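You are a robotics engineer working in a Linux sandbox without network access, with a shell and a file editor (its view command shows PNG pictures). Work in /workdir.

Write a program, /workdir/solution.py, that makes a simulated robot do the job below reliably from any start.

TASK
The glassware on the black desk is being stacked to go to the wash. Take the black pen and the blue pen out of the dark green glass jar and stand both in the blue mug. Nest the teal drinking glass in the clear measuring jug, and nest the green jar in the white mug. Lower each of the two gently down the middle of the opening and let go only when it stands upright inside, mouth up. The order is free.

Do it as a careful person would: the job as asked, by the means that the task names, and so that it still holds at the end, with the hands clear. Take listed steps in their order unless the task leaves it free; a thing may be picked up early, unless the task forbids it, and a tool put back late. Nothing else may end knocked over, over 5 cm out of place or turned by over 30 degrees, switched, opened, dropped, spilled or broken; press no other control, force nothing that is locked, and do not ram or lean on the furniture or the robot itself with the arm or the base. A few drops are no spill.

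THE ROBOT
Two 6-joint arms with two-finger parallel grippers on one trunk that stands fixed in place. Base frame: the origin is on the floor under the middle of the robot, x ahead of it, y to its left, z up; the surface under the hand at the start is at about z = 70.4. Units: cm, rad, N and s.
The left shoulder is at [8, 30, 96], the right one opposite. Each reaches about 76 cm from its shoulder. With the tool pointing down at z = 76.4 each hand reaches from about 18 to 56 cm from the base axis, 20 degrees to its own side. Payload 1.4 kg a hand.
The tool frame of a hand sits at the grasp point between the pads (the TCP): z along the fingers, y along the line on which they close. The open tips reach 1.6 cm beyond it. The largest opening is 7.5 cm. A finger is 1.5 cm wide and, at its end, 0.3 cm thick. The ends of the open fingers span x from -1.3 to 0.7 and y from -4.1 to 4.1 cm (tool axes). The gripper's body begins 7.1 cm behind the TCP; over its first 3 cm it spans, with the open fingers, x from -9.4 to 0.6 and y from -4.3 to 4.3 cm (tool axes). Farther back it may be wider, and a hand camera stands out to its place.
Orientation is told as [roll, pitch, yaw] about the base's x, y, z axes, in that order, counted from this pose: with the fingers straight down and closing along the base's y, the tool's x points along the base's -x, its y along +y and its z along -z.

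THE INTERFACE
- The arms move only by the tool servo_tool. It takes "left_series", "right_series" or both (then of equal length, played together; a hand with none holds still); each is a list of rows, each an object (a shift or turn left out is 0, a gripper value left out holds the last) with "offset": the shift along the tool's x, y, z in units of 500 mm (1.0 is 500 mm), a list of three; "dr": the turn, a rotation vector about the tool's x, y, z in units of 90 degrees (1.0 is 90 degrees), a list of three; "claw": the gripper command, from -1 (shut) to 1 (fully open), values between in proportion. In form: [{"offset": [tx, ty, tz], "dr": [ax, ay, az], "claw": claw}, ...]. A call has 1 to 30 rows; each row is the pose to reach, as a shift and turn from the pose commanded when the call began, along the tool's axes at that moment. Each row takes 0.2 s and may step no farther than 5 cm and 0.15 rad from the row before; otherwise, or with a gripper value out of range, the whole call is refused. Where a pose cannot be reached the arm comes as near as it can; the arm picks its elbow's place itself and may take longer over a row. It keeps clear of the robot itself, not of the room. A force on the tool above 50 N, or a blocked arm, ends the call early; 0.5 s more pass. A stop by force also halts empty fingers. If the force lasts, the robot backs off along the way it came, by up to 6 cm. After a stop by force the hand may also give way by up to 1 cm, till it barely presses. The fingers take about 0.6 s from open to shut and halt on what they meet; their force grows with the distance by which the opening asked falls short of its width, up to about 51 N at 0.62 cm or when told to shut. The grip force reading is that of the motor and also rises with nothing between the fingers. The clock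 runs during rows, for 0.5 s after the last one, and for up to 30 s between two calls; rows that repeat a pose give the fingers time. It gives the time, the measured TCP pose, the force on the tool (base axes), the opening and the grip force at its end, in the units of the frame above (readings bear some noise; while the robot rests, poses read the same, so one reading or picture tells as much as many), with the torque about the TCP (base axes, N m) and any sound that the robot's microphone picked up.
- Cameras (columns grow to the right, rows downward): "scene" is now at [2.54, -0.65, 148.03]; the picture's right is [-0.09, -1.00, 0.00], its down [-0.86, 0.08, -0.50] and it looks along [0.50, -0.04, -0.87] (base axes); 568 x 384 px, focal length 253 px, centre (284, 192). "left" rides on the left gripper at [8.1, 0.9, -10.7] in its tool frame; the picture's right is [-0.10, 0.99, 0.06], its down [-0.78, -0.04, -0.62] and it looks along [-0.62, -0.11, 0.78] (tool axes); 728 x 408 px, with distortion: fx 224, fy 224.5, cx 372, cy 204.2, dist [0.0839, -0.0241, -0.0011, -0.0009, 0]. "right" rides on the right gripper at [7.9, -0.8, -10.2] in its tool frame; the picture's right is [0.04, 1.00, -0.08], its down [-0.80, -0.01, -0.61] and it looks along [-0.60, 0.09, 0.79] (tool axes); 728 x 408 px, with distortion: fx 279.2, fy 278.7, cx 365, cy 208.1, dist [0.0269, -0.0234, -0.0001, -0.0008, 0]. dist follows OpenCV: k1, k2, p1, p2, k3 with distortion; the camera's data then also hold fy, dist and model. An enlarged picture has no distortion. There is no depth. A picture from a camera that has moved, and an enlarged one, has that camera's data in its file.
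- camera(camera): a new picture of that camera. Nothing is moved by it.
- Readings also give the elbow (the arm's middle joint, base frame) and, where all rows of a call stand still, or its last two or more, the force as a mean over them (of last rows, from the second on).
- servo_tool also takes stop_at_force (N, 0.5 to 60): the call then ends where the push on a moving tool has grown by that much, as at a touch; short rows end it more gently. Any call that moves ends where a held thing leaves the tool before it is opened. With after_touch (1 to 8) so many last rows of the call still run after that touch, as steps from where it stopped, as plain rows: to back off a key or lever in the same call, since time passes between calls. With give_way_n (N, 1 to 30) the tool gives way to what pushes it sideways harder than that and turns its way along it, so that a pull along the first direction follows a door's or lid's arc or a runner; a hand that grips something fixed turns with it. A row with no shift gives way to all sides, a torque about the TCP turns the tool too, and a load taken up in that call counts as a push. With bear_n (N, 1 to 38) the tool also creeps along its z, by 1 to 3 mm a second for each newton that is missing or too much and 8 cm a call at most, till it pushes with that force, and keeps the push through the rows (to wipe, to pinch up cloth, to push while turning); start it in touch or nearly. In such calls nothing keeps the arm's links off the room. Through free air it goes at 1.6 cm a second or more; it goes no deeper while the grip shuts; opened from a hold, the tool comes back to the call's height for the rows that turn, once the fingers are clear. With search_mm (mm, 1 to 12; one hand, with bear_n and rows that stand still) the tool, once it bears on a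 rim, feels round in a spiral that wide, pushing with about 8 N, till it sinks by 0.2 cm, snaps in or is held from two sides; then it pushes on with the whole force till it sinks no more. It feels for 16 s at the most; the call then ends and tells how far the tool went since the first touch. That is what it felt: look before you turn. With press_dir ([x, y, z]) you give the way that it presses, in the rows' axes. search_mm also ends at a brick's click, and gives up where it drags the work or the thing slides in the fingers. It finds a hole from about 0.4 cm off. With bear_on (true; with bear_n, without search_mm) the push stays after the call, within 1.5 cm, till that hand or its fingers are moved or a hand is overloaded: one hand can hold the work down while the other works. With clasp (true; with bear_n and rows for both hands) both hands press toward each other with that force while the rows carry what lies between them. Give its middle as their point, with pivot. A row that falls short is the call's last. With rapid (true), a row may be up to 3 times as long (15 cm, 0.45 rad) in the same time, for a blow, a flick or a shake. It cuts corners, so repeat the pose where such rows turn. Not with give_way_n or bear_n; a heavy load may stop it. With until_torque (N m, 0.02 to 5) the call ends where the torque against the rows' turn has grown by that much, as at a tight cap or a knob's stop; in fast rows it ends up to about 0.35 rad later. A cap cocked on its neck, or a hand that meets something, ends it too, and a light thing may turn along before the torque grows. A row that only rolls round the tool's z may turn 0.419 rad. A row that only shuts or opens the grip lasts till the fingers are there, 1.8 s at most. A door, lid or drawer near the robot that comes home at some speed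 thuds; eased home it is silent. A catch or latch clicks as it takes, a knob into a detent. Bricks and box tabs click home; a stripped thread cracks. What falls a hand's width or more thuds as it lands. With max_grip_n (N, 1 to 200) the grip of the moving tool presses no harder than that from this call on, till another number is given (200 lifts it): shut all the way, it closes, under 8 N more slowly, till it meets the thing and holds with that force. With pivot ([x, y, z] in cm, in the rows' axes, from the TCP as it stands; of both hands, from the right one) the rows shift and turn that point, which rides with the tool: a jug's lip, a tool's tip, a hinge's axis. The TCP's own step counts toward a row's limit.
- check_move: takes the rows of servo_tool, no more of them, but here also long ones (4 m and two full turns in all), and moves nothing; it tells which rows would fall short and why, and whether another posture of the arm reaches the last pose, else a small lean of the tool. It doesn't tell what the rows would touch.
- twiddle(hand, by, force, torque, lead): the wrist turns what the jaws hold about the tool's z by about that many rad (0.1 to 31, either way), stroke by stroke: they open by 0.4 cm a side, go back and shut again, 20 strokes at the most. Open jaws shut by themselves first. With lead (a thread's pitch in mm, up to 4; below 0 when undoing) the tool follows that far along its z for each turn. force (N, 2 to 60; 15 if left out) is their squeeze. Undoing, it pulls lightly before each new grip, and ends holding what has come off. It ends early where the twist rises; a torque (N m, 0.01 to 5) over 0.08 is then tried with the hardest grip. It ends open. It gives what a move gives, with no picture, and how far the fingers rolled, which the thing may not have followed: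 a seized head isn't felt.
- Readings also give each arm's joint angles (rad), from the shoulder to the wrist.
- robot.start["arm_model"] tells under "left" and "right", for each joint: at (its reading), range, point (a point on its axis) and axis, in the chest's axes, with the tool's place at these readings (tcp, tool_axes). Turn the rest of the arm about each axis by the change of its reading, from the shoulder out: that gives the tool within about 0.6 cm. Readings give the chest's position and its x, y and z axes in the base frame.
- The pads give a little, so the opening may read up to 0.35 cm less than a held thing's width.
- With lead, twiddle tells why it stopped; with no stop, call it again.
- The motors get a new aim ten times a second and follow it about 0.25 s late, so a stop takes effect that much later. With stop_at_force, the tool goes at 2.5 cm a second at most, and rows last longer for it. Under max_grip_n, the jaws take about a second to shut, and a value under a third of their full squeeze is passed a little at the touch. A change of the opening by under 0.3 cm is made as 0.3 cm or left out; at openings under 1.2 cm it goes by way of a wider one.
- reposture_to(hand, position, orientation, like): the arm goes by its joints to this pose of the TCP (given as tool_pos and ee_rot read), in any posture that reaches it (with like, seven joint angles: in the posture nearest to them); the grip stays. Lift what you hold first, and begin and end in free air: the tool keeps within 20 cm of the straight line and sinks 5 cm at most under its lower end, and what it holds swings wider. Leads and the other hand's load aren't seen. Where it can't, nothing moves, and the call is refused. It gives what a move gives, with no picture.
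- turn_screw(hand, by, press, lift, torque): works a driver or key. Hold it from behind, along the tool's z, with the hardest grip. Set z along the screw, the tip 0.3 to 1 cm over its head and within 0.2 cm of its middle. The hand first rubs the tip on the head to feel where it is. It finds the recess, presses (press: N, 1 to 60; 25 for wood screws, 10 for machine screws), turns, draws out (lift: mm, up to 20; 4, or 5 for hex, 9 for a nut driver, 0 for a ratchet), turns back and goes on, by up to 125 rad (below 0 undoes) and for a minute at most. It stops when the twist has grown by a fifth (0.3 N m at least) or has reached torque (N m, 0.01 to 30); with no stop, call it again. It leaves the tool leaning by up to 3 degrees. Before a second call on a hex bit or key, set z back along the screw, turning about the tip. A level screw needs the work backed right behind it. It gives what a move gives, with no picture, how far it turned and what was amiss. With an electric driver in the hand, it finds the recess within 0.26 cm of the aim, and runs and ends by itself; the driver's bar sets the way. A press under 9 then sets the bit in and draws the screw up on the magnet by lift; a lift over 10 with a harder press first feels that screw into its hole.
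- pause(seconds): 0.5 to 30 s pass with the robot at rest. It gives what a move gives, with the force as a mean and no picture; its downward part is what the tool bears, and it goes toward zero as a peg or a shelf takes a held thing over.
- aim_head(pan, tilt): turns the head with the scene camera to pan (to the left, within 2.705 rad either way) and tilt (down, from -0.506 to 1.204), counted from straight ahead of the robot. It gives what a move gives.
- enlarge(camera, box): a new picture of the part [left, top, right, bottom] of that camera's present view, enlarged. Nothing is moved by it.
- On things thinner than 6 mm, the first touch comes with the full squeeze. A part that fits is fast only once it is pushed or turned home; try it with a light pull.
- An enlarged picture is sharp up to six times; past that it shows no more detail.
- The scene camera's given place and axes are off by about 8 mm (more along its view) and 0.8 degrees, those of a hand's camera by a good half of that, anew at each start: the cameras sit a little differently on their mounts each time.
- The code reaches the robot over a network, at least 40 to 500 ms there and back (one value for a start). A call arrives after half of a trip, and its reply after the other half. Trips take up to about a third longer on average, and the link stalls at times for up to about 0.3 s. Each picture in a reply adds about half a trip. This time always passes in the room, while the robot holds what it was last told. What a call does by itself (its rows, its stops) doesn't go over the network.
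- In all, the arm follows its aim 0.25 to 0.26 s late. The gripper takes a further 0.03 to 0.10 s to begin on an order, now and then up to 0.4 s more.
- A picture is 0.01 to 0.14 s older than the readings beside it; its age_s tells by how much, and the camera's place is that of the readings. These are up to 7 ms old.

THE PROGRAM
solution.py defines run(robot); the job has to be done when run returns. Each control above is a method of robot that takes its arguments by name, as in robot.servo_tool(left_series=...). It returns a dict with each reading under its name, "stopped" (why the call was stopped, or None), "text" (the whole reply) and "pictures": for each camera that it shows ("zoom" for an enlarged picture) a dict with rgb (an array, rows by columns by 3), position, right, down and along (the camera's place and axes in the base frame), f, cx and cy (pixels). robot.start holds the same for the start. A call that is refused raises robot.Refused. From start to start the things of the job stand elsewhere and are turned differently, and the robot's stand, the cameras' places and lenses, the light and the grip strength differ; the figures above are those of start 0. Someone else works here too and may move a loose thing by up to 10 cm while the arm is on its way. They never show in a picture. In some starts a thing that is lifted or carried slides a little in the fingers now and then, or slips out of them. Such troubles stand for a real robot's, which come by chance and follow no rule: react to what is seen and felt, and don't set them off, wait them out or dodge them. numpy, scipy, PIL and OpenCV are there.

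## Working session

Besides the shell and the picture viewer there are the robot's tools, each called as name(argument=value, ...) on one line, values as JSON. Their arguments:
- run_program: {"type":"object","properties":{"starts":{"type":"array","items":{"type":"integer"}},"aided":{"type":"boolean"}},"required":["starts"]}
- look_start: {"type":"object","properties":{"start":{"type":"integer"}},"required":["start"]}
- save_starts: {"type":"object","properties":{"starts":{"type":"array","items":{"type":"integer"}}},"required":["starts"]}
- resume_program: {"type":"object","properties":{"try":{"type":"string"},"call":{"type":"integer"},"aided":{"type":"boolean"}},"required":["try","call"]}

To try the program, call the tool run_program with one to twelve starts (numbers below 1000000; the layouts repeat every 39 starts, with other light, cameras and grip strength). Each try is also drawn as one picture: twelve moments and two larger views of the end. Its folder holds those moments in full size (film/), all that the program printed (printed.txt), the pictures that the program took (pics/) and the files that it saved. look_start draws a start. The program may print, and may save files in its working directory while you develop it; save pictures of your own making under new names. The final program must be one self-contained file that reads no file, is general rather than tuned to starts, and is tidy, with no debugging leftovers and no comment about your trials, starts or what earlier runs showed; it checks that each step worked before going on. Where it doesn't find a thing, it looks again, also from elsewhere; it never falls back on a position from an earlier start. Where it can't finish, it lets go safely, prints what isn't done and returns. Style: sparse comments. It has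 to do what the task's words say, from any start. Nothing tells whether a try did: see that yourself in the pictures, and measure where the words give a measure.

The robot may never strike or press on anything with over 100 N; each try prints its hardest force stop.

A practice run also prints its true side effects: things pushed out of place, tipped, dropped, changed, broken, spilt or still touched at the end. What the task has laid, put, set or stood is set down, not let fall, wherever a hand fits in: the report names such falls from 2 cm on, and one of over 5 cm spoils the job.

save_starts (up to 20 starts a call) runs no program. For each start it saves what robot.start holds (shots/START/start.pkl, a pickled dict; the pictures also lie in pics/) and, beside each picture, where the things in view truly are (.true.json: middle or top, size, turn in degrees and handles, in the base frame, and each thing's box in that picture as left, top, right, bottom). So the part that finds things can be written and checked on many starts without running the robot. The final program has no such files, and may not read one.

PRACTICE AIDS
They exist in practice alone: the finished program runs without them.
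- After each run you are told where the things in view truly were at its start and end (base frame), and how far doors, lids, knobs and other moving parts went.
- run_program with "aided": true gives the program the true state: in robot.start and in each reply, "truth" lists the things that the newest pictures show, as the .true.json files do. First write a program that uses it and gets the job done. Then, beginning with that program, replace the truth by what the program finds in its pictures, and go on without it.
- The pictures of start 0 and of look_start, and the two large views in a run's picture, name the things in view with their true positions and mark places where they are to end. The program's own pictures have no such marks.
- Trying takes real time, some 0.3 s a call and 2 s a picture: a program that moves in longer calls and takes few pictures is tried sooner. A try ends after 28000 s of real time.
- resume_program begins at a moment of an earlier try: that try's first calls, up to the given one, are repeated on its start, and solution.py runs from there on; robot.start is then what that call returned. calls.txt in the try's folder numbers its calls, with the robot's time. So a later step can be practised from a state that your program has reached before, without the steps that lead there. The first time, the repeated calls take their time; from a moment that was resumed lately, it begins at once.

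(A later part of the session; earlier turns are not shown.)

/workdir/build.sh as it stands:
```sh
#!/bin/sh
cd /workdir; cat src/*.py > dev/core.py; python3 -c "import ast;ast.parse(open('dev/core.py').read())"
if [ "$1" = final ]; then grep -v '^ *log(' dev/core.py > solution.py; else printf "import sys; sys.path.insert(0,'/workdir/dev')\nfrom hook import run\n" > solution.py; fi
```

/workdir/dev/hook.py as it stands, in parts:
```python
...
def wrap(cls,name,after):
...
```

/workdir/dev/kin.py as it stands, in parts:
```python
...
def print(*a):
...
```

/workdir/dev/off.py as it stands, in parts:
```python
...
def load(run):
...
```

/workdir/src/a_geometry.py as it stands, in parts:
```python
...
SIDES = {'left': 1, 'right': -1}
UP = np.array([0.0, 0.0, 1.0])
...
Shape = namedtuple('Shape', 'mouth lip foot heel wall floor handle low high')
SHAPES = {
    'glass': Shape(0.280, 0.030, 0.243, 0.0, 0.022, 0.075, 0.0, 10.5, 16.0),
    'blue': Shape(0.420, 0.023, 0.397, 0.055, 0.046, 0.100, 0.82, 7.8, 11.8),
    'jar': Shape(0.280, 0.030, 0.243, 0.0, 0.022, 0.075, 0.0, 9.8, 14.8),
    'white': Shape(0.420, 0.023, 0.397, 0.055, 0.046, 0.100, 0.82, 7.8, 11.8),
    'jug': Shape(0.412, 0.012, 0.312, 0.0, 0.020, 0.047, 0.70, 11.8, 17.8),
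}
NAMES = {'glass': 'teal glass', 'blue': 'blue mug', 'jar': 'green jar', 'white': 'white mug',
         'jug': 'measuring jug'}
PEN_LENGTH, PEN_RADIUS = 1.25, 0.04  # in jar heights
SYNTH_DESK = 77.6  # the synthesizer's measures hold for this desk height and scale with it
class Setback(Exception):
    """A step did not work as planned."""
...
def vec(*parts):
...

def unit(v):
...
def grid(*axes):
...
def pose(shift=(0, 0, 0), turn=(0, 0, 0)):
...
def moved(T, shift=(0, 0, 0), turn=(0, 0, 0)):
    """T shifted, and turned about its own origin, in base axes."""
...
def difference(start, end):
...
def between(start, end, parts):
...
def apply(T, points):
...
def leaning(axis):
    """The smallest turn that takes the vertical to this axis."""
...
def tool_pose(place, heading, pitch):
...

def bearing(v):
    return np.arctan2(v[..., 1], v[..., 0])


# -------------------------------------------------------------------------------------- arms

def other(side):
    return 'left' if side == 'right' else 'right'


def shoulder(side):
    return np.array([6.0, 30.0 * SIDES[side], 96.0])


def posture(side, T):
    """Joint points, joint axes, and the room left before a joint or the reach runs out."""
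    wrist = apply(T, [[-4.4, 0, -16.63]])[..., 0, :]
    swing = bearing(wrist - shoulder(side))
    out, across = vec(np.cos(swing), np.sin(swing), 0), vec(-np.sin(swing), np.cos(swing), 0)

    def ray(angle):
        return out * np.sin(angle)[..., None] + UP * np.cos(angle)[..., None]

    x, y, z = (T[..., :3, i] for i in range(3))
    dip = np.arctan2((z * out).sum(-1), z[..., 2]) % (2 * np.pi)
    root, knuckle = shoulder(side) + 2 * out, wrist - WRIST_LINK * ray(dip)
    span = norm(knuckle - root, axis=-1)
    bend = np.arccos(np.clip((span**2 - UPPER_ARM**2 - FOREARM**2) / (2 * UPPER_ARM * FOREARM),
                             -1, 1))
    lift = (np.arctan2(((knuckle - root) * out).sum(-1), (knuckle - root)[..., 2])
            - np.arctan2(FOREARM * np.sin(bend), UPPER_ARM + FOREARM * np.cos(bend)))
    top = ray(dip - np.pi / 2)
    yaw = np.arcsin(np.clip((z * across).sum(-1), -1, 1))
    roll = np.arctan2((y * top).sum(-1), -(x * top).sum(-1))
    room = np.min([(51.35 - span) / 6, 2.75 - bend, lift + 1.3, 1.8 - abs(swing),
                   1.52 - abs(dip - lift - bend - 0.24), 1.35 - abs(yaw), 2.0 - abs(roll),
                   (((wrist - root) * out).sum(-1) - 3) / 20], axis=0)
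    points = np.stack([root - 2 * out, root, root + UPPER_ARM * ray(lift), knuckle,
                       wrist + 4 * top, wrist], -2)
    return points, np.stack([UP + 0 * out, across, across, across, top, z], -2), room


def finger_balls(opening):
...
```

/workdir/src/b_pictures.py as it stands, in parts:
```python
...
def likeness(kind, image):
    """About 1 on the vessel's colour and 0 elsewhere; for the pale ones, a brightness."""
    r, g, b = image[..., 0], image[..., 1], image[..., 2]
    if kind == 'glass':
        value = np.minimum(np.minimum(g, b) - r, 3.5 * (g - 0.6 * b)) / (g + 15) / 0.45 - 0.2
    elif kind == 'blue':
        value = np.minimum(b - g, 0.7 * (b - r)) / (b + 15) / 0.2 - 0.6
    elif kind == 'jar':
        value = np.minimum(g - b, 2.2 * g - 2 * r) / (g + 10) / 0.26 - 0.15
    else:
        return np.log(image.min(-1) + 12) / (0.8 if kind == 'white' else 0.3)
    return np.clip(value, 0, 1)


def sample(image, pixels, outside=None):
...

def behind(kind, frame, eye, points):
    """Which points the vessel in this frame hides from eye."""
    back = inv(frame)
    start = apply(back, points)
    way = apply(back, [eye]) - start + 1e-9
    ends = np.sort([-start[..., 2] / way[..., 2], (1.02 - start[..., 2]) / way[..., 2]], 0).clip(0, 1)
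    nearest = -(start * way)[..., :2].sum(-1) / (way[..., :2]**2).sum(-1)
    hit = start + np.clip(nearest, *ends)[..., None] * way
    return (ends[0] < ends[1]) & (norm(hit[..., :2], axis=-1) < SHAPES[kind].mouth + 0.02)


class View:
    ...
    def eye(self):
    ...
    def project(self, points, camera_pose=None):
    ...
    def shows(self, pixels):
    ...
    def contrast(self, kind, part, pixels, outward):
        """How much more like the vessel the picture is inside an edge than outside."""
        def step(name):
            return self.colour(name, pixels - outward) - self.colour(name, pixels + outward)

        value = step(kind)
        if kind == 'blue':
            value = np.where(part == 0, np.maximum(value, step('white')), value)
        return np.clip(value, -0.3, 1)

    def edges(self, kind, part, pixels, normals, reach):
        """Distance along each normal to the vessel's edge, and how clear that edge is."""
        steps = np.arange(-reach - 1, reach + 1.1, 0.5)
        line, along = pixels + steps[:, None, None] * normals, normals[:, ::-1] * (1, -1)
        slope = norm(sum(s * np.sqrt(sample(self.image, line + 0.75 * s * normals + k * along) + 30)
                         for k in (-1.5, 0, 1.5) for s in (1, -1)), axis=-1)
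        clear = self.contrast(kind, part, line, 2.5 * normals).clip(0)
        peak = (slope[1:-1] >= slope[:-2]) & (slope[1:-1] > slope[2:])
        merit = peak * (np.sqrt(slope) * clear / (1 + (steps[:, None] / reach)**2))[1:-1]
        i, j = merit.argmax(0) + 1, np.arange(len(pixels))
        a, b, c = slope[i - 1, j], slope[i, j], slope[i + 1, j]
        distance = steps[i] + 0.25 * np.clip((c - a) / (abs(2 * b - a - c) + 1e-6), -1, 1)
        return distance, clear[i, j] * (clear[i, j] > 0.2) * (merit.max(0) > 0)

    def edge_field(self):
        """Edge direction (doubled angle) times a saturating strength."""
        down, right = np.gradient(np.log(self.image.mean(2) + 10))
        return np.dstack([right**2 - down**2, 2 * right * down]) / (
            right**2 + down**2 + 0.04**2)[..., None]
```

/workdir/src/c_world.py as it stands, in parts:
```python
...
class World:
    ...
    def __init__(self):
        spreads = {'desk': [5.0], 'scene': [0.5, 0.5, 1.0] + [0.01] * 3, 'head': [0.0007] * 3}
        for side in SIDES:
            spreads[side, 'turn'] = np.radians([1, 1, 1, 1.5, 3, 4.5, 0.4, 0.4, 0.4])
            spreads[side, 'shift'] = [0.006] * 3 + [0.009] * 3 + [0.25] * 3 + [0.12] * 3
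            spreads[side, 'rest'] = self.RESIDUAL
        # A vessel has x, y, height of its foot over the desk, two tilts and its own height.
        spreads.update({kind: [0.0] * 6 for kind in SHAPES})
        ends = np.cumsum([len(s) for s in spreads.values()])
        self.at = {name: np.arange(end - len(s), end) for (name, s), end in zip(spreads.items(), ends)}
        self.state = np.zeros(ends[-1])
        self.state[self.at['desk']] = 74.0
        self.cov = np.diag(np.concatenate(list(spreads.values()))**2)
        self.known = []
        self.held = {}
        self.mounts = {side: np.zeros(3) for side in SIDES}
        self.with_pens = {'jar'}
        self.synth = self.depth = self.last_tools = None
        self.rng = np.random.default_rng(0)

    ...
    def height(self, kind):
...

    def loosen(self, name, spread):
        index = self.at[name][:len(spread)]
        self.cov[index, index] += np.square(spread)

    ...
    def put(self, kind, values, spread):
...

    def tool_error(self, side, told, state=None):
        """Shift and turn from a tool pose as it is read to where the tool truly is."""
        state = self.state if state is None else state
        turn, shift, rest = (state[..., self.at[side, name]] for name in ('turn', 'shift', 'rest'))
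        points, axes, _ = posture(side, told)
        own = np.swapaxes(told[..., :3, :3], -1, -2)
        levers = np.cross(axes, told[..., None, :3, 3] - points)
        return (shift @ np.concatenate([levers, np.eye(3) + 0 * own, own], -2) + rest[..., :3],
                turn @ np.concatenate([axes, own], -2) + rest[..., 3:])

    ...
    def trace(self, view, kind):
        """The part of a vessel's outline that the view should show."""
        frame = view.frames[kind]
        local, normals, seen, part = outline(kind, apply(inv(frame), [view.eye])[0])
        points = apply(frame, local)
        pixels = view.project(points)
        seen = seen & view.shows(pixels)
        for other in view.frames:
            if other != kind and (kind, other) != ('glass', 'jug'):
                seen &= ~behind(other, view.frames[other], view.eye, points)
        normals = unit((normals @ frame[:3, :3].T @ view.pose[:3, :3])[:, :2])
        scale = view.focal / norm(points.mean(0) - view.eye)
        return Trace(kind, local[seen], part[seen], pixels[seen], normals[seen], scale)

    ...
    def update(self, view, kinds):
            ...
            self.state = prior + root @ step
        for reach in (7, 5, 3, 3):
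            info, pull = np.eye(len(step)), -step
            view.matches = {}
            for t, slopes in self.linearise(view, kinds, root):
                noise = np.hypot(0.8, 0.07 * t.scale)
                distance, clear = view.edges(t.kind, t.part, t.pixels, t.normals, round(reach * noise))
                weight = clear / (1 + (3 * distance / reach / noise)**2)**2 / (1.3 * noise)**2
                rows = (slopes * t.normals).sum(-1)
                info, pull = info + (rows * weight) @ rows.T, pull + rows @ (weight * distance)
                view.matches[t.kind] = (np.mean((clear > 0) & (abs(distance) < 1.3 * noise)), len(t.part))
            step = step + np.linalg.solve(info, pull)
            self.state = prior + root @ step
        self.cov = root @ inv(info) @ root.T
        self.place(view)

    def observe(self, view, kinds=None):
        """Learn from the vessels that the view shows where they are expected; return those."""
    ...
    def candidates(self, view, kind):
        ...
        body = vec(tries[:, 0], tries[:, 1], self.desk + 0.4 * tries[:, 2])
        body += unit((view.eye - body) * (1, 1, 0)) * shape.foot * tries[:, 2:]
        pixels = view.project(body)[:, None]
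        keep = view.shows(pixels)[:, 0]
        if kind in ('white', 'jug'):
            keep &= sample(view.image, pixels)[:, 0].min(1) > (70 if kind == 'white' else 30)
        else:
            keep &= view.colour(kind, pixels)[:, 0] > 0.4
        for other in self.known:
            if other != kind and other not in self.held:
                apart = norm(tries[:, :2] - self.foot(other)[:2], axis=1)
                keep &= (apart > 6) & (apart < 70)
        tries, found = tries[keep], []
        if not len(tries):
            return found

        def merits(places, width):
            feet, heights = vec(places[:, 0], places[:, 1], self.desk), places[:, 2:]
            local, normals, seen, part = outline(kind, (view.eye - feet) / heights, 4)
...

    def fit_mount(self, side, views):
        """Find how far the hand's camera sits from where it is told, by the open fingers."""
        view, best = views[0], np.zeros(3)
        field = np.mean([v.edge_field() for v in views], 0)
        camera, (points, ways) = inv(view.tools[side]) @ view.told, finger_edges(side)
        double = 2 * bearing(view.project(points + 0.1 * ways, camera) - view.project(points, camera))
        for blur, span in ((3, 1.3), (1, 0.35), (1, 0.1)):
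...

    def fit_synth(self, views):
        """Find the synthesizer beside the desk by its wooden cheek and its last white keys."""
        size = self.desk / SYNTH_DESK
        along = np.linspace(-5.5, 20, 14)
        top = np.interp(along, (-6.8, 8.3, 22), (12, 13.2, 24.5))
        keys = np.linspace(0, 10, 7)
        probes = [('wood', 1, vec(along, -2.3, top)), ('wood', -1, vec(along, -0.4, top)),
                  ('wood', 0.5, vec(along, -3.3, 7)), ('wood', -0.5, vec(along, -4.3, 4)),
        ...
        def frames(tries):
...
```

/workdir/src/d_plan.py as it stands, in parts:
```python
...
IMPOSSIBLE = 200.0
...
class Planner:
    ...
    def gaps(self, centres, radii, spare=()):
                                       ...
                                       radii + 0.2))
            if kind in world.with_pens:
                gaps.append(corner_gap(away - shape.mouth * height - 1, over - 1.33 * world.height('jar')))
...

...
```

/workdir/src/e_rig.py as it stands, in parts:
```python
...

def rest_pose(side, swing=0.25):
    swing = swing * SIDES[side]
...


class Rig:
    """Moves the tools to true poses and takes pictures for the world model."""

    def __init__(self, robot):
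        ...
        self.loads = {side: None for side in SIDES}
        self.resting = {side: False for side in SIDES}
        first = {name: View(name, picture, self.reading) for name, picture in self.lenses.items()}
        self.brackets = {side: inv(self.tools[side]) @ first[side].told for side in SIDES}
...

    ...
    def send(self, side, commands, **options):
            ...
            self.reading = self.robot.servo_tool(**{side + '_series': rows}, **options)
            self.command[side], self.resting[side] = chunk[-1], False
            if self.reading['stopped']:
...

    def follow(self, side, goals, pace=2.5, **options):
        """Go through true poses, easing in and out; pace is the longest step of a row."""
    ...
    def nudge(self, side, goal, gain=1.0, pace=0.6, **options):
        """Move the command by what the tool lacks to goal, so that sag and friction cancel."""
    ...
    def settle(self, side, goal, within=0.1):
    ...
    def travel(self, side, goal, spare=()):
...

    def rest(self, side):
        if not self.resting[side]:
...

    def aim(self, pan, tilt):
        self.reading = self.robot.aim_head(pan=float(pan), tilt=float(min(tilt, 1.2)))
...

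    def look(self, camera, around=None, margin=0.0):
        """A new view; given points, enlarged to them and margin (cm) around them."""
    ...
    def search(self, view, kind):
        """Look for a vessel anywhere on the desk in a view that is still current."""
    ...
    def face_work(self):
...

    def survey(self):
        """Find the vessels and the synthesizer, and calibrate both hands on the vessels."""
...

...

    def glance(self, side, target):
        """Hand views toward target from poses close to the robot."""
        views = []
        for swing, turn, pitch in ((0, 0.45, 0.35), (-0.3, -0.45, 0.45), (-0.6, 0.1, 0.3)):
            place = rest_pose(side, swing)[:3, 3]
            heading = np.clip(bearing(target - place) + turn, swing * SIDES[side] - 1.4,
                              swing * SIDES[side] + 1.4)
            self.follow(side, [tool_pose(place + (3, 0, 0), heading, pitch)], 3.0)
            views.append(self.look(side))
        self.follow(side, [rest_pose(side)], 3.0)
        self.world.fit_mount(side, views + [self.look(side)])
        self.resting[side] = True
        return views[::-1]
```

View /workdir/v/m.png

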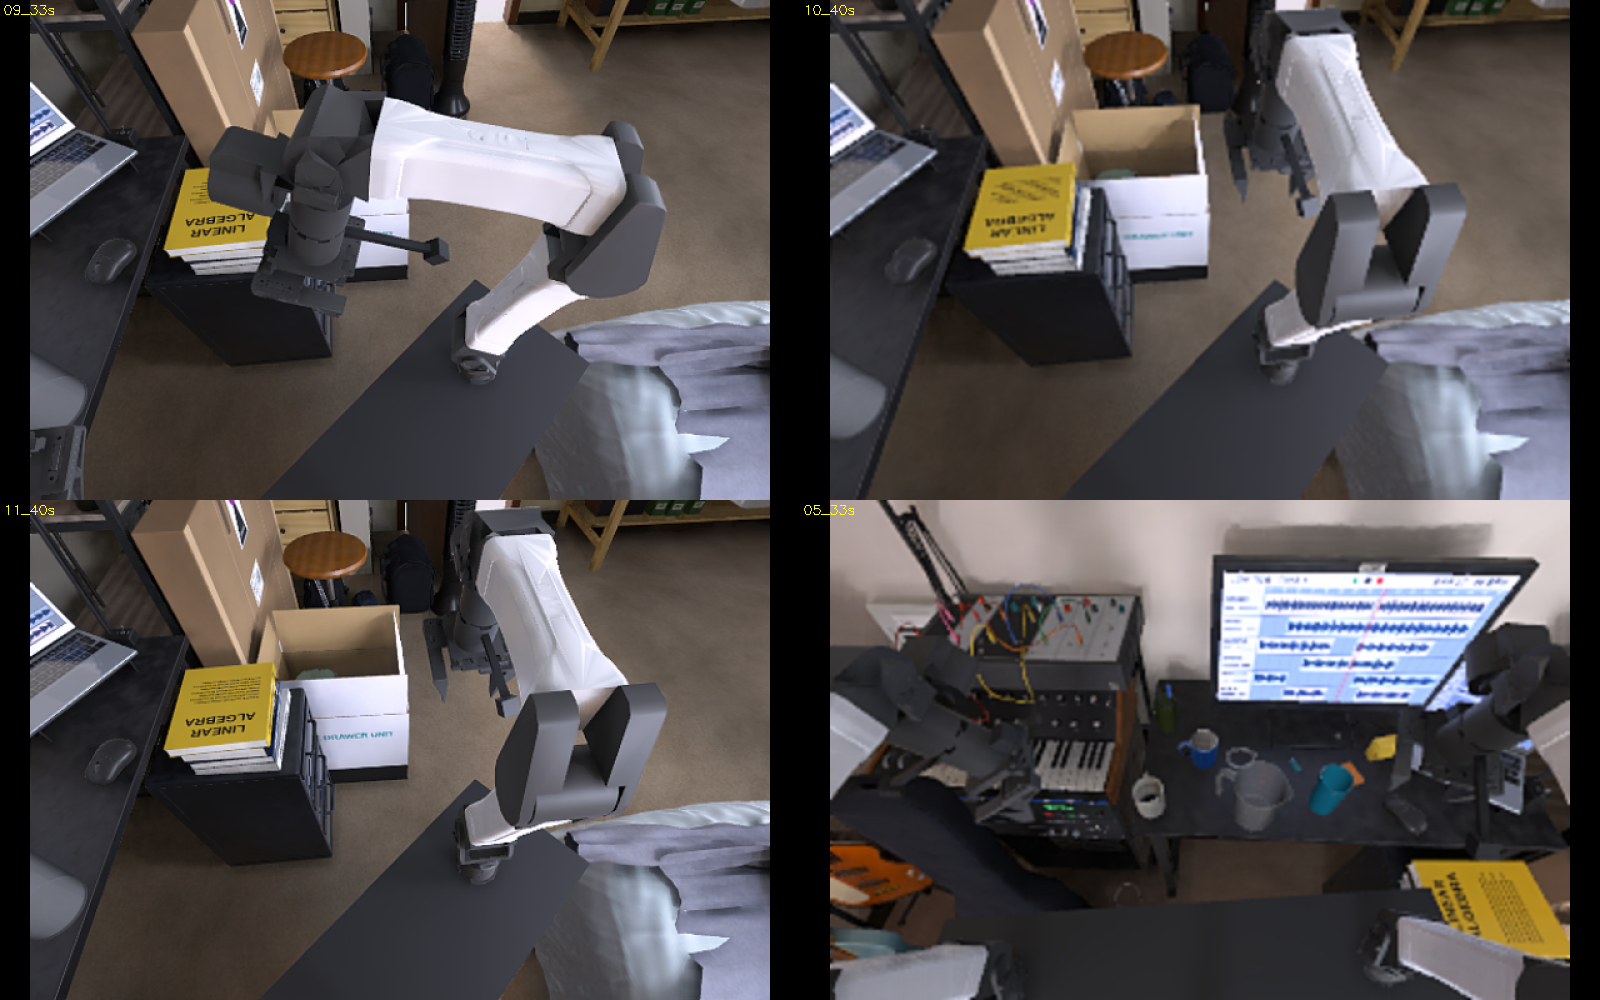

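```bash
cd /workdir && cat > dev/ed.py <<'EOF'
def sub(path,old,new,count=1):
    p='/workdir/src/'+path if '/' not in path else path
    s=open(p).read()
    assert s.count(old)>=1, ('missing',old[:60])
    assert count!=1 or s.count(old)==1, ('many',old[:60])
    open(p,'w').write(s.replace(old,new))
def cut(path,start,end,new):
    p='/workdir/src/'+path if '/' not in path else path
    s=open(p).read(); assert s.count(start)==1,('start',start,s.count(start))
    i=s.index(start); j=len(s) if end is None else s.index(end,i+1)
    open(p,'w').write(s[:i]+new+s[j:])
EOF
cd dev && python3 - <<'EOF'
from ed import *
sub('a_geometry.py',"'jug': Shape(0.412, 0.012, 0.312, 0.0,","'jug': Shape(0.412, 0.012, 0.324, 0.025,")
sub('a_geometry.py',"PEN_LENGTH, PEN_RADIUS","PENS = ('blue pen', 'black pen')\nPEN_LENGTH, PEN_RADIUS")
sub('a_geometry.py','''def bearing(v):
    return np.arctan2(v[..., 1], v[..., 0])
''','''def bearing(v):
    return np.arctan2(v[..., 1], v[..., 0])


def level(angle):
    return vec(np.cos(angle), np.sin(angle), 0)


def along(ends, count):
    """Evenly spaced points on segments."""
    parts = (np.arange(count)[:, None] + 0.5) / count
    return ends[..., :1, :] * (1 - parts) + ends[..., 1:, :] * parts


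def segment_gap(points, ends):
    way = ends[1] - ends[0]
    part = np.clip((points - ends[0]) @ way / (way @ way), 0, 1)
    return norm(points - ends[0] - part[..., None] * way, axis=-1)
''')
sub('a_geometry.py',"out, across = vec(np.cos(swing), np.sin(swing), 0), vec(-np.sin(swing), np.cos(swing), 0)","out, across = level(swing), level(swing + np.pi / 2)")
sub('b_pictures.py',"/ (g + 15) / 0.45 - 0.2","/ (g + 15) / 0.2 - 0.3")
sub('b_pictures.py','''            value = np.where(part == 0, np.maximum(value, step('white')), value)
''','''            value = np.select([part == 0, part == 3], [np.maximum(value, step('white')), -value], value)
''')
s=open('/workdir/src/b_pictures.py').read()
a,b=s.split('def behind'); a=a.replace('level','high'); b=b.replace('level','shade')
open('/workdir/src/b_pictures.py','w').write(a+'def behind'+b)
sub('b_pictures.py','''    return (ends[0] < ends[1]) & (norm(hit[..., :2], axis=-1) < SHAPES[kind].mouth + 0.02)
''','''    out, shape = start + ends[1][..., None] * way, SHAPES[kind]
    inside = np.maximum(norm(start[..., :2], axis=-1), norm(out[..., :2], axis=-1)) < shape.mouth - 0.06
    return (ends[0] < ends[1]) & (norm(hit[..., :2], axis=-1) < shape.mouth + 0.02) & ~inside
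''')
sub('b_pictures.py','''        line, along = pixels + steps[:, None, None] * normals, normals[:, ::-1] * (1, -1)
        slope = norm(sum(s * np.sqrt(sample(self.image, line + 0.75 * s * normals + k * along) + 30)''','''        line, tangents = pixels + steps[:, None, None] * normals, normals[:, ::-1] * (1, -1)
        slope = norm(sum(s * np.sqrt(sample(self.image, line + 0.75 * s * normals + k * tangents) + 30)''')
sub('b_pictures.py','''    def edge_field(self):''','''    def pen_evidence(self, name, ends, radius):
        """For pens from foot to cap: the sum of what speaks for them, and the points that show."""
        points = along(ends, 22)
        aside = radius * unit(np.cross(ends[:, 1:] - ends[:, :1], ends[:, 1:] - self.eye))
        pixels = self.project(points)
        aside = self.project(points + aside) - pixels
        shown = self.shows(pixels)
        for kind, frame in self.frames.items():
            if behind(kind, frame, self.eye, points[::len(points) // 60 + 1]).any():
                shown &= ~behind(kind, frame, self.eye, points)
        colours = np.array([sample(self.image, pixels + k * aside) for k in (-1.6, -0.5, 0.5, 1.6)])
        steps = norm(np.diff(np.log(colours + 20), axis=0), axis=-1)
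        sides = (steps[::2] - 0.5 * steps[1] - 0.03).clip(0)
        sides /= sides + 0.12
        body = colours[1:3].mean(0)
        blue = likeness('blue', body)
        like = (1 - blue) * (1 - likeness('jar', body)) * np.clip(3 - body.mean(-1) / 50, 0, 1)
        if name == 'blue pen':
            like[:, 16:] = blue[:, 16:]
        value = like * (0.7 * sides.min(0) + 0.3 * sides.max(0)) - 0.7 * (1 - like)
        value[:, 16:] *= 1.5
        return (value * shown).sum(1), shown.sum(1)

    def edge_field(self):''')
sub('c_world.py','''        self.with_pens = {'jar'}
''','''        self.pens, self.homes = {}, dict.fromkeys(PENS, 'jar')
''')
sub('d_plan.py',"if kind in world.with_pens:","if kind in world.homes.values():")
sub('c_world.py','''    def loosen(self''','''    def seat(self, kind):
        return self.foot(kind) + SHAPES[kind].floor * self.height(kind) * UP

    def mouth(self, kind):
        return self.foot(kind) + self.height(kind) * UP

    def bores(self, kind):
        """Inner radii at the floor and at the mouth."""
        shape = SHAPES[kind]
        return (np.array([shape.foot - shape.heel, shape.mouth]) - shape.wall) * self.height(kind)

    def pen_size(self):
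        return PEN_LENGTH * self.height('jar'), PEN_RADIUS * self.height('jar')

    def loosen(self''')
sub('c_world.py','''    def tool_error(self''','''    def take(self, kind, side, tool):
        self.held[kind] = (side, inv(tool) @ pose(self.foot(kind)))
        self.put(kind, [0] * 5, [0.2, 0.2, 0.1, 0, 0])

    def jiggle(self, kind, amount):
        """Allow for a standing vessel having shifted, or a held one having swung about its rim."""
        self.loosen(kind, [amount] * (3 if kind in self.held else 2))
        if kind in self.held:
            lever = 0.9 * self.height(kind)
            swings = 0.2 * amount * np.array([[0, lever, 0, 1, 0, 0], [-lever, 0, 0, 0, 1, 0]])
            self.cov[np.ix_(self.at[kind], self.at[kind])] += swings.T @ swings

    def leave(self, kind, foot):
        self.held.pop(kind, None)
        self.put(kind, [*(foot - self.desk * UP), 0, 0], [0.3, 0.3, 0, 0, 0])

    def tool_error(self''')
sub('c_world.py','''                rows = (slopes * t.normals).sum(-1)
                info, pull = info + (rows * weight) @ rows.T, pull + rows @ (weight * distance)
''','''                # Blur and glare swell an outline by an unknown part of a pixel.
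                weight = np.diag(weight) - np.outer(weight, weight) / (weight.sum() + 0.4**-2)
                rows = (slopes * t.normals).sum(-1)
                info, pull = info + rows @ weight @ rows.T, pull + rows @ weight @ (distance - 0.25)
''')
sub('c_world.py','''            if other != kind and (kind, other) != ('glass', 'jug'):
                seen &=''','''            nested = other == 'jug' and norm((frame - view.frames[other])[:2, 3]) < 4
            if other != kind and not nested:
                seen &=''')
s=open('/workdir/src/c_world.py').read()
s=s.replace("along = np.linspace(-5.5","cheek = np.linspace(-5.5").replace("np.interp(along,","np.interp(cheek,").replace("vec(along,","vec(cheek,")
s=s.replace("for other in view.frames","for front in view.frames").replace("nested = other ==","nested = front ==").replace("view.frames[other]","view.frames[front]").replace("if other != kind and not nested","if front != kind and not nested").replace("behind(other,","behind(front,")
s=s.replace('''        for other in self.known:
            if other != kind and other not in self.held:
                apart = norm(tries[:, :2] - self.foot(other)[:2], axis=1)''','''        for neighbour in self.known:
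            if neighbour != kind and neighbour not in self.held:
                apart = norm(tries[:, :2] - self.foot(neighbour)[:2], axis=1)''')
open('/workdir/src/c_world.py','w').write(s)
sub('c_world.py','''    def fit_mount(self''','''    def fit_pen(self, views, name, build, tries, spread):
        """Refine the best of these tries; build turns them into a pen's ends and a prior merit."""
        for shrink in (1, 0.5, 0.2, 0):
            ends, merit = build(tries)
            total, count = np.sum([view.pen_evidence(name, ends, self.pen_size()[1]) for view in views], 0)
            merit = merit + total / (0.5 * count + 0.5 * np.median(count) + 4)
            best = tries[np.argsort(-merit)[:int(1 + 25 * shrink)]].repeat(60, 0)
            tries = best + shrink * np.asarray(spread) * self.rng.normal(size=best.shape)
        return ends[merit.argmax()], merit.max()

    def standing_pen(self, views, name, kind):
        """The best fit for a pen that stands in this vessel, and its merit."""
        length, radius = self.pen_size()
        room, centres = self.bores(kind) - radius + 0.15, np.array([self.seat(kind), self.mouth(kind)])
        mates = [ends for mate, ends in self.pens.items() if mate != name and self.homes[mate] == kind]

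        def build(tries):
            offsets = tries / np.maximum(norm(tries, axis=-1) / room, 1)[..., None]
            ends = centres + vec(offsets[..., 0], offsets[..., 1], 0)
            ends[:, 1] = ends[:, 0] + length * unit(ends[:, 1] - ends[:, 0])
            return ends, -sum(segment_gap(along(ends, 8)[:, 5:], mate).min(1) < 1.5 * radius
                              for mate in mates)

        return self.fit_pen(views, name, build, self.rng.uniform(-1, 1, (6000, 2, 2)) * room[:, None],
                            [[0.7], [0.25]])

    def held_pen(self, views, name, tool, grip):
        """The best fit for a pen that may have slid or swung between the fingers, and its merit."""
        spread = np.array([0.3, 0.3, 0.1])

        def build(tries):
            slips = pose(vec(tries[:, 0], 0, tries[:, 1]), vec(0, tries[:, 2], 0))
            return apply(tool @ slips, grip), -0.02 * norm(tries / spread, axis=1)

        return self.fit_pen(views, name, build, 2 * spread * self.rng.normal(size=(1500, 3)),
                            [0.15, 0.15, 0.02])

    def fit_mount(self''')

cut('e_rig.py','def rest_pose','class Rig','''def rest_pose(side, swing):
    swing = swing * SIDES[side]
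    return tool_pose(shoulder(side) + 21 * level(swing) + 10 * UP, swing, 0.3)


def watch_pose(side, target):
    """A pose near the shoulder from which the hand's camera sees target."""
    place = rest_pose(side, 0.1)[:3, 3]
    way = target - place
    pitch = np.arctan2(norm(way[:2]) + 13, 3 - way[2]) - 0.35
    return tool_pose(place, np.clip(bearing(way), -1.2, 1.2), np.clip(pitch, 0.15, 0.8))


''')
sub('e_rig.py','''        self.resting = {side: False for side in SIDES}
''','')
sub('e_rig.py',"self.command[side], self.resting[side] = chunk[-1], False","self.command[side] = chunk[-1]")
cut('e_rig.py','    def rest(self','    def aim(','''    def descend(self, side, goal, step=1.5):
        """Go down in short steps; return how far above goal something stopped the tool."""
        start = self.tool(side)
        count = int(norm(difference(start, goal)[0]) / step) + 1
        for stage in between(start, goal, np.arange(1, count + 1) / count):
            self.nudge(side, stage, pace=0.4)
            log('descend', difference(stage, self.tool(side))[0], difference(self.command[side], self.tools[side])[0], self.reading[side + '_wrist_force'])
            if self.tool(side)[2, 3] - stage[2, 3] > 0.8:
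                break
        return self.tool(side)[2, 3] - goal[2, 3]

    def watch(self, target, sides=SIDES):
        for side in sorted(sides, key=lambda s: -norm(self.tool(s)[:2, 3] - shoulder(s)[:2])):
            goal = watch_pose(side, target)
            shift, turn = difference(self.tool(side), goal)
            if norm(shift) > 3 or norm(turn) > 0.25:
                self.travel(side, goal)

''')
cut('e_rig.py','    def survey(self',None,'''    def glance(self, side, target):
        """Hand views toward target from poses close to the robot."""
        views = []
        for swing, turn, pitch in ((0.3, 0, 0.3), (0, 0.45, 0.35), (-0.3, -0.45, 0.5), (-0.6, 0.1, 0.3)):
            place = rest_pose(side, swing)[:3, 3]
            heading = np.clip(bearing(target - place) + turn, swing * SIDES[side] - 1.4,
                              swing * SIDES[side] + 1.4)
            self.follow(side, [tool_pose(place + (3, 0, 0), heading, pitch)], 3.0)
            views.append(self.look(side))
        self.follow(side, [rest_pose(side, 0.1)], 3.0)
        self.world.fit_mount(side, views)
        return views

    def survey(self):
        """Find the vessels and the synthesizer, and calibrate both hands on the vessels."""
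        world, views = self.world, []

        def search_all(view):
            for kind in SHAPES:
                if kind not in world.known and (world.known or kind not in ('white', 'jug')):
                    self.search(view, kind)
            views.append(view)

        for side in SIDES:
            x, y, z = self.tool(side)[:3, 3]
            self.follow(side, [tool_pose((x, y, max(z, 101)), 0, 0.4), rest_pose(side, 0.1)], 3.0)
        for swing in (1.1, -0.7, 0.4):
            for side in SIDES:
                self.follow(side, [rest_pose(side, swing / 2), rest_pose(side, swing)], 3.0)
            for pan in (0, 0.8, -0.8):
                if len(world.known) < len(SHAPES):
                    search_all(self.aim(pan, 0.95))
            middle = np.array([50, 0, world.desk])
            if world.known:
                search_all(self.face_work())
                middle = np.mean([world.foot(kind) for kind in world.known], 0)
            for side in sorted(SIDES, key=lambda s: norm(middle - shoulder(s))):
                taken = self.glance(side, middle)
                for view in taken:
                    world.observe(view)
                for view in taken:
                    search_all(view)
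            for view in views:
                world.place(view)
            if len(world.known) == len(SHAPES) and world.fit_synth(views):
                return
        raise Setback('could not find: ' + ', '.join(
            [NAMES[kind] for kind in SHAPES if kind not in world.known] or ['the synthesizer']))

    def inspect(self, kinds, slack=0.15, also=()):
        """Look closely at these vessels with every camera; return the views and those not seen."""
        world, points = self.world, list(also)
        for kind in kinds:
            world.jiggle(kind, slack)
            top = 1.5 if kind in world.homes.values() else 1
            points += list(apply(world.frame(kind, self.tools), [[0, 0, 0], [0, 0, top]]))
        margin = max(SHAPES[kind].mouth * world.height(kind) for kind in kinds) + 1.5
        views = [self.look(camera, points, margin) for camera in ('scene', *SIDES)]
        state, cov, missing = world.state.copy(), world.cov.copy(), []
        for view in views:
            world.observe(view)
        for kind in kinds:
            shares, counts = np.transpose([view.matches.get(kind, (0, 0)) for view in views])
            if shares @ counts < max(0.48 * counts.sum(), 14):
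                missing.append(kind)
        if missing:
            world.state, world.cov = state, cov
        for view in views:
            world.place(view)
        return views, missing

    def refind(self, kind):
        """Search for a vessel that is no longer where it was."""
        world = self.world
        for turn in (None, 0, 0.7, -0.7):
            for side in SIDES:
                if turn is not None and self.loads[side] is None:
                    self.travel(side, moved(watch_pose(side, world.foot(kind)), (0, 12 * turn, 0)))
            for camera in ('scene', *SIDES):
                if self.search(self.look(camera), kind) and not self.inspect([kind])[1]:
                    return
        raise Setback('lost sight of the ' + NAMES[kind])

    def locate(self, kind):
        """Close views of a standing vessel, wherever it is now."""
        views, missing = self.inspect([kind])
        if missing:
            self.refind(kind)
            views = self.inspect([kind])[0]
        return views


''')
EOF
cat > /workdir/src/g_job.py <<'EOF'
# --------------------------------------------------------------------------------------- job

WALL_OPENING, PEN_OPENING = 3.2, 2.5
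PEN_GRIP = np.array([-0.15, 0, 0.85])  # where a pen crosses the fingers, in the tool's frame


def wall_grips(kind, height, pitches, walls):
    """Tool poses, in the vessel's frame, that pinch its left or right wall at the rim."""
    shape = SHAPES[kind]
    outer, inner = shape.mouth * height, (shape.mouth - shape.wall) * height
    depths = np.arange(2.5, 0.7, -0.05)[:, None]
    backs = depths * np.tan(pitches)
    fronts = 1.3 * np.cos(pitches) + ((depths - 1.3 * np.sin(pitches)) * np.tan(0.75 - pitches)).clip(0)
    deepest = (backs + fronts < 1.25 * inner).argmax(0), np.arange(len(pitches))
    back, front, depth = backs[deepest], fronts[deepest], depths[deepest[0], 0]
    middle = (outer + np.sqrt(inner**2 - (back + front)**2 / 4)) / 2
    return (pose(vec(0, walls * middle, height), vec(-walls * (shape.mouth - shape.foot), 0, 0))
            @ tool_pose(vec((back - front) / 2, 0, -depth), 0, pitches) @ pose((-0.5, 0, -1.6)))


def vessel_balls(kind, frame):
    """Balls that cover a vessel, given its scaled pose."""
    radius = SHAPES[kind].mouth * norm(frame[:3, 2])
    return np.c_[apply(frame, vec(0, 0, [0.15, 0.5, 0.85])), np.full(3, radius)]


def pen_clearance(tools, opening, pens, radius):
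    """Cost of the fingers coming near these pens."""
    balls = finger_balls(opening)
    gaps = [(segment_gap(apply(tools, balls[:, :3]), pen) - balls[:, 3]).min(-1) - radius for pen in pens]
    return sum(25 * (1 - gap / 0.7).clip(0)**2 for gap in gaps)


class Job:
    def __init__(self, robot):
        self.rig = Rig(robot)
        self.world = self.rig.world

    def best_heading(self, planner, foot, grips, rise, spare):
        """For each grip on a vessel that stands at foot, the best tool pose and its cost."""
        turns = np.arange(-1.32, 1.33, 0.11)
        tools = pose(foot, vec(0, 0, bearing(foot - shoulder(planner.side)) + turns))[:, None] @ grips
        cost = (planner.cost(tools, spare) + planner.cost(moved(tools, rise * UP), spare)
                + 3 * turns[:, None]**2)
        return tools[cost.argmin(0), np.arange(len(grips))], cost.min(0)

    def pick_vessel(self, kind, target):
        rig, world, options = self.rig, self.world, []
        pitches, walls = grid(np.arange(0.1, 1.22, 0.07), (1, -1))
        grips = wall_grips(kind, world.height(kind), pitches, walls)
        for side in SIDES:
            planner = rig.planner(side, WALL_OPENING)
            tools, cost = self.best_heading(planner, world.foot(kind), grips, 4.5, [kind])
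            cost += 25 * (pitches - 0.4)**2 + self.best_heading(
                planner, world.seat(target), grips, world.height(target) + 2, [kind, target])[1]
            options.append((cost.min(), side, tools[cost.argmin()]))
            log('plan', kind, side, cost.min().round(1), pitches[cost.argmin()].round(2), walls[cost.argmin()])
        cost, side, tool = min(options, key=lambda option: option[0])
        if cost > IMPOSSIBLE:
            raise Setback('the %s is out of reach' % NAMES[kind])
        foot = world.foot(kind)
        rig.asked[side] = WALL_OPENING
        rig.travel(side, moved(tool, 4.5 * UP), [kind])
        for rise in (4.5, 0):
            rig.settle(side, moved(tool, world.foot(kind) - foot + 4.5 * UP))
            if rise and (rig.inspect([kind], 0.3)[1] or norm(world.foot(kind) - foot) > 1.5):
                raise Setback('the %s has been moved' % NAMES[kind])
        tool = moved(tool, world.foot(kind) - foot)
        if rig.descend(side, tool) > 0.7:
            raise Setback('the fingers met the rim of the ' + NAMES[kind])
        rig.settle(side, tool)
        rig.grip(side, 0, max_grip_n=200)
        rig.grip(side, 0)
        if not 0.08 < rig.opening(side) < 1.5:
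            raise Setback('the fingers missed the ' + NAMES[kind])
        world.take(kind, side, rig.tool(side))
        rig.loads[side] = vessel_balls(kind, inv(rig.tool(side)) @ world.frame(kind, rig.tools))
        rig.nudge(side, moved(tool, 3.5 * UP))
        if rig.inspect([kind], 0.3)[1]:
            raise Setback('the %s did not come along' % NAMES[kind])
        return side

    def lower_vessel(self, side, kind, target):
        rig, world = self.rig, self.world

        def upright_at(rise):
            """The tool pose that holds the vessel upright, this far over the target's floor."""
            tool, vessel = rig.tool(side), world.vessel(kind, rig.tools)
            log('held', vessel[:3, 3] - world.seat(target), np.degrees(leaning(vessel[:3, 2])), world.state[world.at[kind]], rig.opening(side))
            return (pose(world.seat(target) + rise * UP)
                    @ inv(pose(vessel[:3, 3], leaning(vessel[:3, 2]))) @ tool)

        depth = (world.mouth(target) - world.seat(target))[2]
        tool = upright_at(0)
        grip = inv(pose(world.seat(target), (0, 0, bearing(tool[:3, 1]) - np.pi / 2))) @ tool
        tools, _ = self.best_heading(rig.planner(side), world.seat(target), grip[None], depth + 3, [target])
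        rig.travel(side, moved(tools[0], (depth + 3) * UP), [target])
        rig.watch(world.mouth(target), [other(side)])
        for rise, slack in ((depth + 2, 0.3), (depth + 0.8, 0.1), (1.0, 0.05)):
            if rig.inspect([kind, target], slack)[1]:
                raise Setback('lost sight of the %s or the %s' % (NAMES[kind], NAMES[target]))
            rig.settle(side, upright_at(max(rise, depth + 0.8)))
        rig.descend(side, upright_at(1.0))
        rig.inspect([kind, target], 0.1)
        rig.descend(side, upright_at(-0.25), 0.5)
        upright_at(0)
        foot = world.vessel(kind, rig.tools)[:3, 3]
        rig.grip(side, rig.opening(side) + 1.1)
        rig.loads[side] = None
        world.leave(kind, vec(foot[0], foot[1], world.seat(target)[2]))
        tool = rig.tool(side)
        for rise in (1.5, 3, 6.5):
            rig.nudge(side, moved(tool, rise * UP))

    def nest(self, kind, target):
        rig, world = self.rig, self.world
        rig.watch((world.middle(kind) + world.middle(target)) / 2)
        rig.locate(target)
        rig.locate(kind)
        self.lower_vessel(self.pick_vessel(kind, target), kind, target)
        rig.watch(world.middle(target))
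        if rig.inspect([kind, target])[1]:
            raise Setback('the %s is not in the %s' % (NAMES[kind], NAMES[target]))

    def find_pens(self, views, kind):
        world = self.world
        for name in PENS:
            if world.homes[name] == kind:
                world.pens.pop(name, None)
        for name in PENS:
            if world.homes[name] == kind:
                world.pens[name], merit = world.standing_pen(views, name, kind)

    def mates(self, name, kind):
        world = self.world
        return [ends for mate, ends in world.pens.items() if mate != name and world.homes[mate] == kind]

    def pen_grasp(self, side, name):
        """The best tool poses to take a standing pen and to end its pull, after their cost."""
        world, planner = self.world, self.rig.planner(side, PEN_OPENING)
        kind, (foot, top) = world.homes[name], world.pens[name]
        axis, mouth = unit(top - foot), world.mouth(kind)
        turns, pitches, downs, tips = grid(np.arange(-1.2, 1.21, 0.12), np.arange(0.2, 1.5, 0.08),
                                           (1.1, 1.6, 2.1), (0, 0.13, 0.26))
        headings = bearing(top - shoulder(side)) + turns
        tools = (pose(top - downs[:, None] * axis, leaning(axis)) @ tool_pose((0, 0, 0), headings, pitches)
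                 @ pose(-PEN_GRIP))
        crossing = foot + axis * (mouth[2] - foot[2]) / axis[2]
        outs = pose((crossing + mouth) / 2 + 2 * UP, tips[:, None] * level(headings - np.pi / 2)) @ pose(-foot) @ tools
        balls = finger_balls(PEN_OPENING)
        centres = apply(tools, balls[:, :3]) - mouth
        rim = (np.hypot(norm(centres[..., :2], axis=-1) - world.bores(kind)[1], centres[..., 2].clip(0))
               - balls[:, 3]).min(-1)
        cost = (planner.cost(tools, [kind]) + planner.cost(outs, [kind]) + 3 * turns**2 + 20 * tips
                + 10 * (pitches - 0.5)**2 - 5 * downs + 25 * (1 - rim / 0.8).clip(0)**2
                + sum(pen_clearance(tools, opening, self.mates(name, kind), world.pen_size()[1])
                      for opening in (0.5, PEN_OPENING)))
        best = cost.argmin()
        log('plan', name, side, cost[best].round(1), np.array([turns[best], pitches[best], downs[best], tips[best], rim[best]]))
        return cost[best], tools[best], outs[best]

    def pick_pen(self, names):
        rig, world = self.rig, self.world
        (cost, tool, out), side, name = min(
            ((self.pen_grasp(side, name), side, name) for side in SIDES for name in names),
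            key=lambda option: option[0][0])
        if cost > IMPOSSIBLE - 15:
            raise Setback('the %s is out of reach' % name)
        kind, planned = world.homes[name], world.pens[name]
        lift = 4.5 * unit(planned[1] - planned[0])
        rig.asked[side] = PEN_OPENING
        rig.travel(side, moved(tool, lift), [kind])
        rig.settle(side, moved(tool, lift), 0.3)
        views, missing = rig.inspect([kind], 0.3)
        if missing:
            raise Setback('the %s has been moved' % NAMES[kind])
        self.find_pens(views, kind)
        shift = world.pens[name][1] - planned[1]
        if norm(shift) > 1:
            raise Setback('the %s has moved' % name)
        tool, out = moved(tool, shift), moved(out, shift)
        rig.settle(side, moved(tool, lift))
        if rig.descend(side, tool) > 0.7:
            raise Setback('the fingers met something over the ' + name)
        rig.settle(side, tool)
        rig.grip(side, 0, max_grip_n=25)
        rig.grip(side, 0)
        if not 0.35 < rig.opening(side) < 1.45:
            raise Setback('the fingers missed the ' + name)
        grip = apply(inv(rig.tool(side)), world.pens.pop(name)) * (1, 0, 1)
        world.homes[name] = side
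        rig.loads[side] = np.c_[apply(np.eye(4), along(grip, 8)), np.ones(8)]
        for stage in between(tool, out, (0.2, 0.45, 0.7, 1)):
            rig.nudge(side, stage, pace=1.0)
        return side, name, grip

    def pen_stand(self, side, name, grip):
        """The best tool pose that stands the held pen in the mug, leaning toward its rim."""
        world, planner = self.world, self.rig.planner(side, PEN_OPENING)
        seat, (length, radius) = world.seat('blue'), world.pen_size()
        depth = world.mouth('blue')[2] - seat[2]
        turns, ways, outs = grid(np.arange(-1.2, 1.21, 0.12), np.arange(16) * np.pi / 8, (1.1, 0.3))
        lean = np.arctan2(world.bores('blue')[1] - radius - 0.4 - outs, depth)
        down = grip[0] - grip[1]
        tools = (pose(seat + outs[:, None] * level(ways), lean[:, None] * level(ways + np.pi / 2))
                 @ tool_pose((0, 0, 0), bearing(seat - shoulder(side)) + turns, np.arctan2(down[0], down[2]))
                 @ pose(-grip[0]))
        mates = self.mates(name, 'blue')
        cost = (planner.cost(tools, ['blue']) + planner.cost(moved(tools, (depth + 3) * UP), ['blue'])
                + 3 * turns**2 - 6 * outs + pen_clearance(tools, PEN_OPENING, mates, radius))
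        for mate in mates:
            swept = np.concatenate([apply(tools, along(grip, 12)) + rise * UP for rise in (0, 4, 8, 12)], 1)
            cost += 40 * (1 - segment_gap(swept, mate).min(1) / 2.5).clip(0)**2
        log('stand', cost.min().round(1), turns[cost.argmin()].round(2), ways[cost.argmin()].round(2), outs[cost.argmin()])
        return tools[cost.argmin()]

    def stand_pen(self, side, name, grip):
        rig, world = self.rig, self.world
        rise = world.mouth('blue') - world.seat('blue') + 3 * UP
        rig.travel(side, moved(self.pen_stand(side, name, grip), rise + 5 * bool(self.mates(name, 'blue')) * UP), ['blue'])
        rig.watch(world.mouth('blue'), [other(side)])
        views, missing = rig.inspect(['blue'], 0.3, apply(rig.tool(side), grip))
        if missing:
            raise Setback('the blue mug has been moved')
        self.find_pens(views, 'blue')
        ends, merit = world.held_pen(views, name, rig.tool(side), grip)
        log('held pen', merit, (apply(inv(rig.tool(side)), ends) - grip).ravel(), rig.opening(side))
        tool = self.pen_stand(side, name, grip)
        rig.settle(side, moved(tool, rise), 0.2)
        rig.descend(side, moved(tool, -0.1 * UP), 2.5)
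        rig.grip(side, PEN_OPENING)
        rig.loads[side], world.homes[name] = None, 'blue'
        rig.nudge(side, moved(rig.tool(side), 5 * tool[:3, :3] @ unit(grip[1] - grip[0])))
        rig.watch(world.mouth('blue'))
        self.find_pens(rig.locate('blue'), 'blue')

    def move_pens(self):
        rig, world = self.rig, self.world
        for _ in PENS:
            rig.watch(world.mouth('jar'))
            self.find_pens(rig.locate('jar'), 'jar')
            self.stand_pen(*self.pick_pen([name for name in PENS if world.homes[name] == 'jar']))


def run(robot):
    job = Job(robot)
    job.rig.survey()
    job.nest('glass', 'jug')
    job.move_pens()
    job.nest('jar', 'white')
EOF
cat > /workdir/dev/hook2.py <<'EOF'
def fp(r,t,w,views,name,*a):
    e,m=r; ims=[]
    for v in views:
        im=np.clip(255*(v.image[...,::-1]/255)**.7,0,255).astype(np.uint8).copy()
        for u in v.project(C.along(e,22)): cv2.circle(im,tuple((u+.5).clip(-99,9999).astype(int)),1,(0,0,255),-1)
        ims.append(cv2.resize(im,(im.shape[1]*384//im.shape[0],384)))
    cv2.imwrite(f'v/p{views[0].id:03d}_{name[:4]}.jpg',np.hstack(ims))
    log(f'  pen #{views[0].id}',name,f'{m:.2f}',e.ravel(),'lean %.0f'%np.degrees(np.arccos(C.unit(e[1]-e[0])[2])),[(round(float(a[0]),1),int(b[0])) for a,b in (v.pen_evidence(name,e[None],w.pen_size()[1]) for v in views)],f'{t:.1f}s')
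wrap(C.World,'fit_pen',fp)
EOF
cd /workdir && sh build.sh && cat dev/sv.py | head -16; python3 - <<'EOF'
import json
d=json.load(open('/workdir/shots/1/pics/000_scene.true.json'))
for t in d['things']:
    if 'pen' in t['name']: print(t)
EOF
```

```text
from cal import *; import json
def kframe(s):
    for c in ['scene','left','right']:
        try: d=json.load(open(f'/workdir/shots/{s}/pics/000_{c}.true.json'))
        except: continue
        for t in d['things']:
            if 'high b key' in t['name']:
                u=np.array(t['pivot'])-t['centre']; return np.array(t['centre']),np.arctan2(t['axis'][0],-t['axis'][1])
if __name__=='__main__':
    P=pickle.load(open('poses.pkl','rb')); ims=[]
    s=8; L=pickle.load(open(f'/workdir/runs/004_start{s}/log.pkl','rb'))[1:]; P=P[33:]; K,yaw=kframe(s); A=rot([0,0,yaw]); z=named(s)[0][1][2]; print(K,z); K[2]=z
    def rect(v,f,ar,br,S=11):
        a,b=np.meshgrid(np.arange(ar[0],ar[1],np.sign(ar[1]-ar[0])/S),np.arange(br[0],br[1],-1/S))
        im=sample(v.im,v.project(K+np.stack(f(a,b),-1)@A.T),0); im=(255*np.clip(im[...,::-1]/255,0,1)**.6).astype(np.uint8).copy()
        for i in range(-100,100,5):
            cv2.putText(im,str(i),(int((i-ar[0])*S*np.sign(ar[1]-ar[0])),10),0,.35,(0,255,255)); cv2.putText(im,str(i),(0,(br[0]-i)*S),0,.35,(0,255,255))
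{'name': 'pen', 'centre': [73.8, 36.7, 84.5], 'size': [1.0, 1.0, 15.3], 'yaw': 161.0, 'tilt': 19, 'foot_top_z': [77.0, 92.0]}
{'name': 'pen', 'centre': [75.1, 39.3, 84.6], 'size': [1.0, 1.0, 15.3], 'yaw': -164.0, 'tilt': 15, 'foot_top_z': [77.0, 92.2]}
{'name': 'pen jar', 'centre': [74.5, 37.9, 82.3], 'size': [6.9, 6.8, 12.3], 'yaw': 173.0, 'tilt': 0, 'foot_top_z': [76.2, 88.4], 'box': [276, 128, 294, 162]}
```

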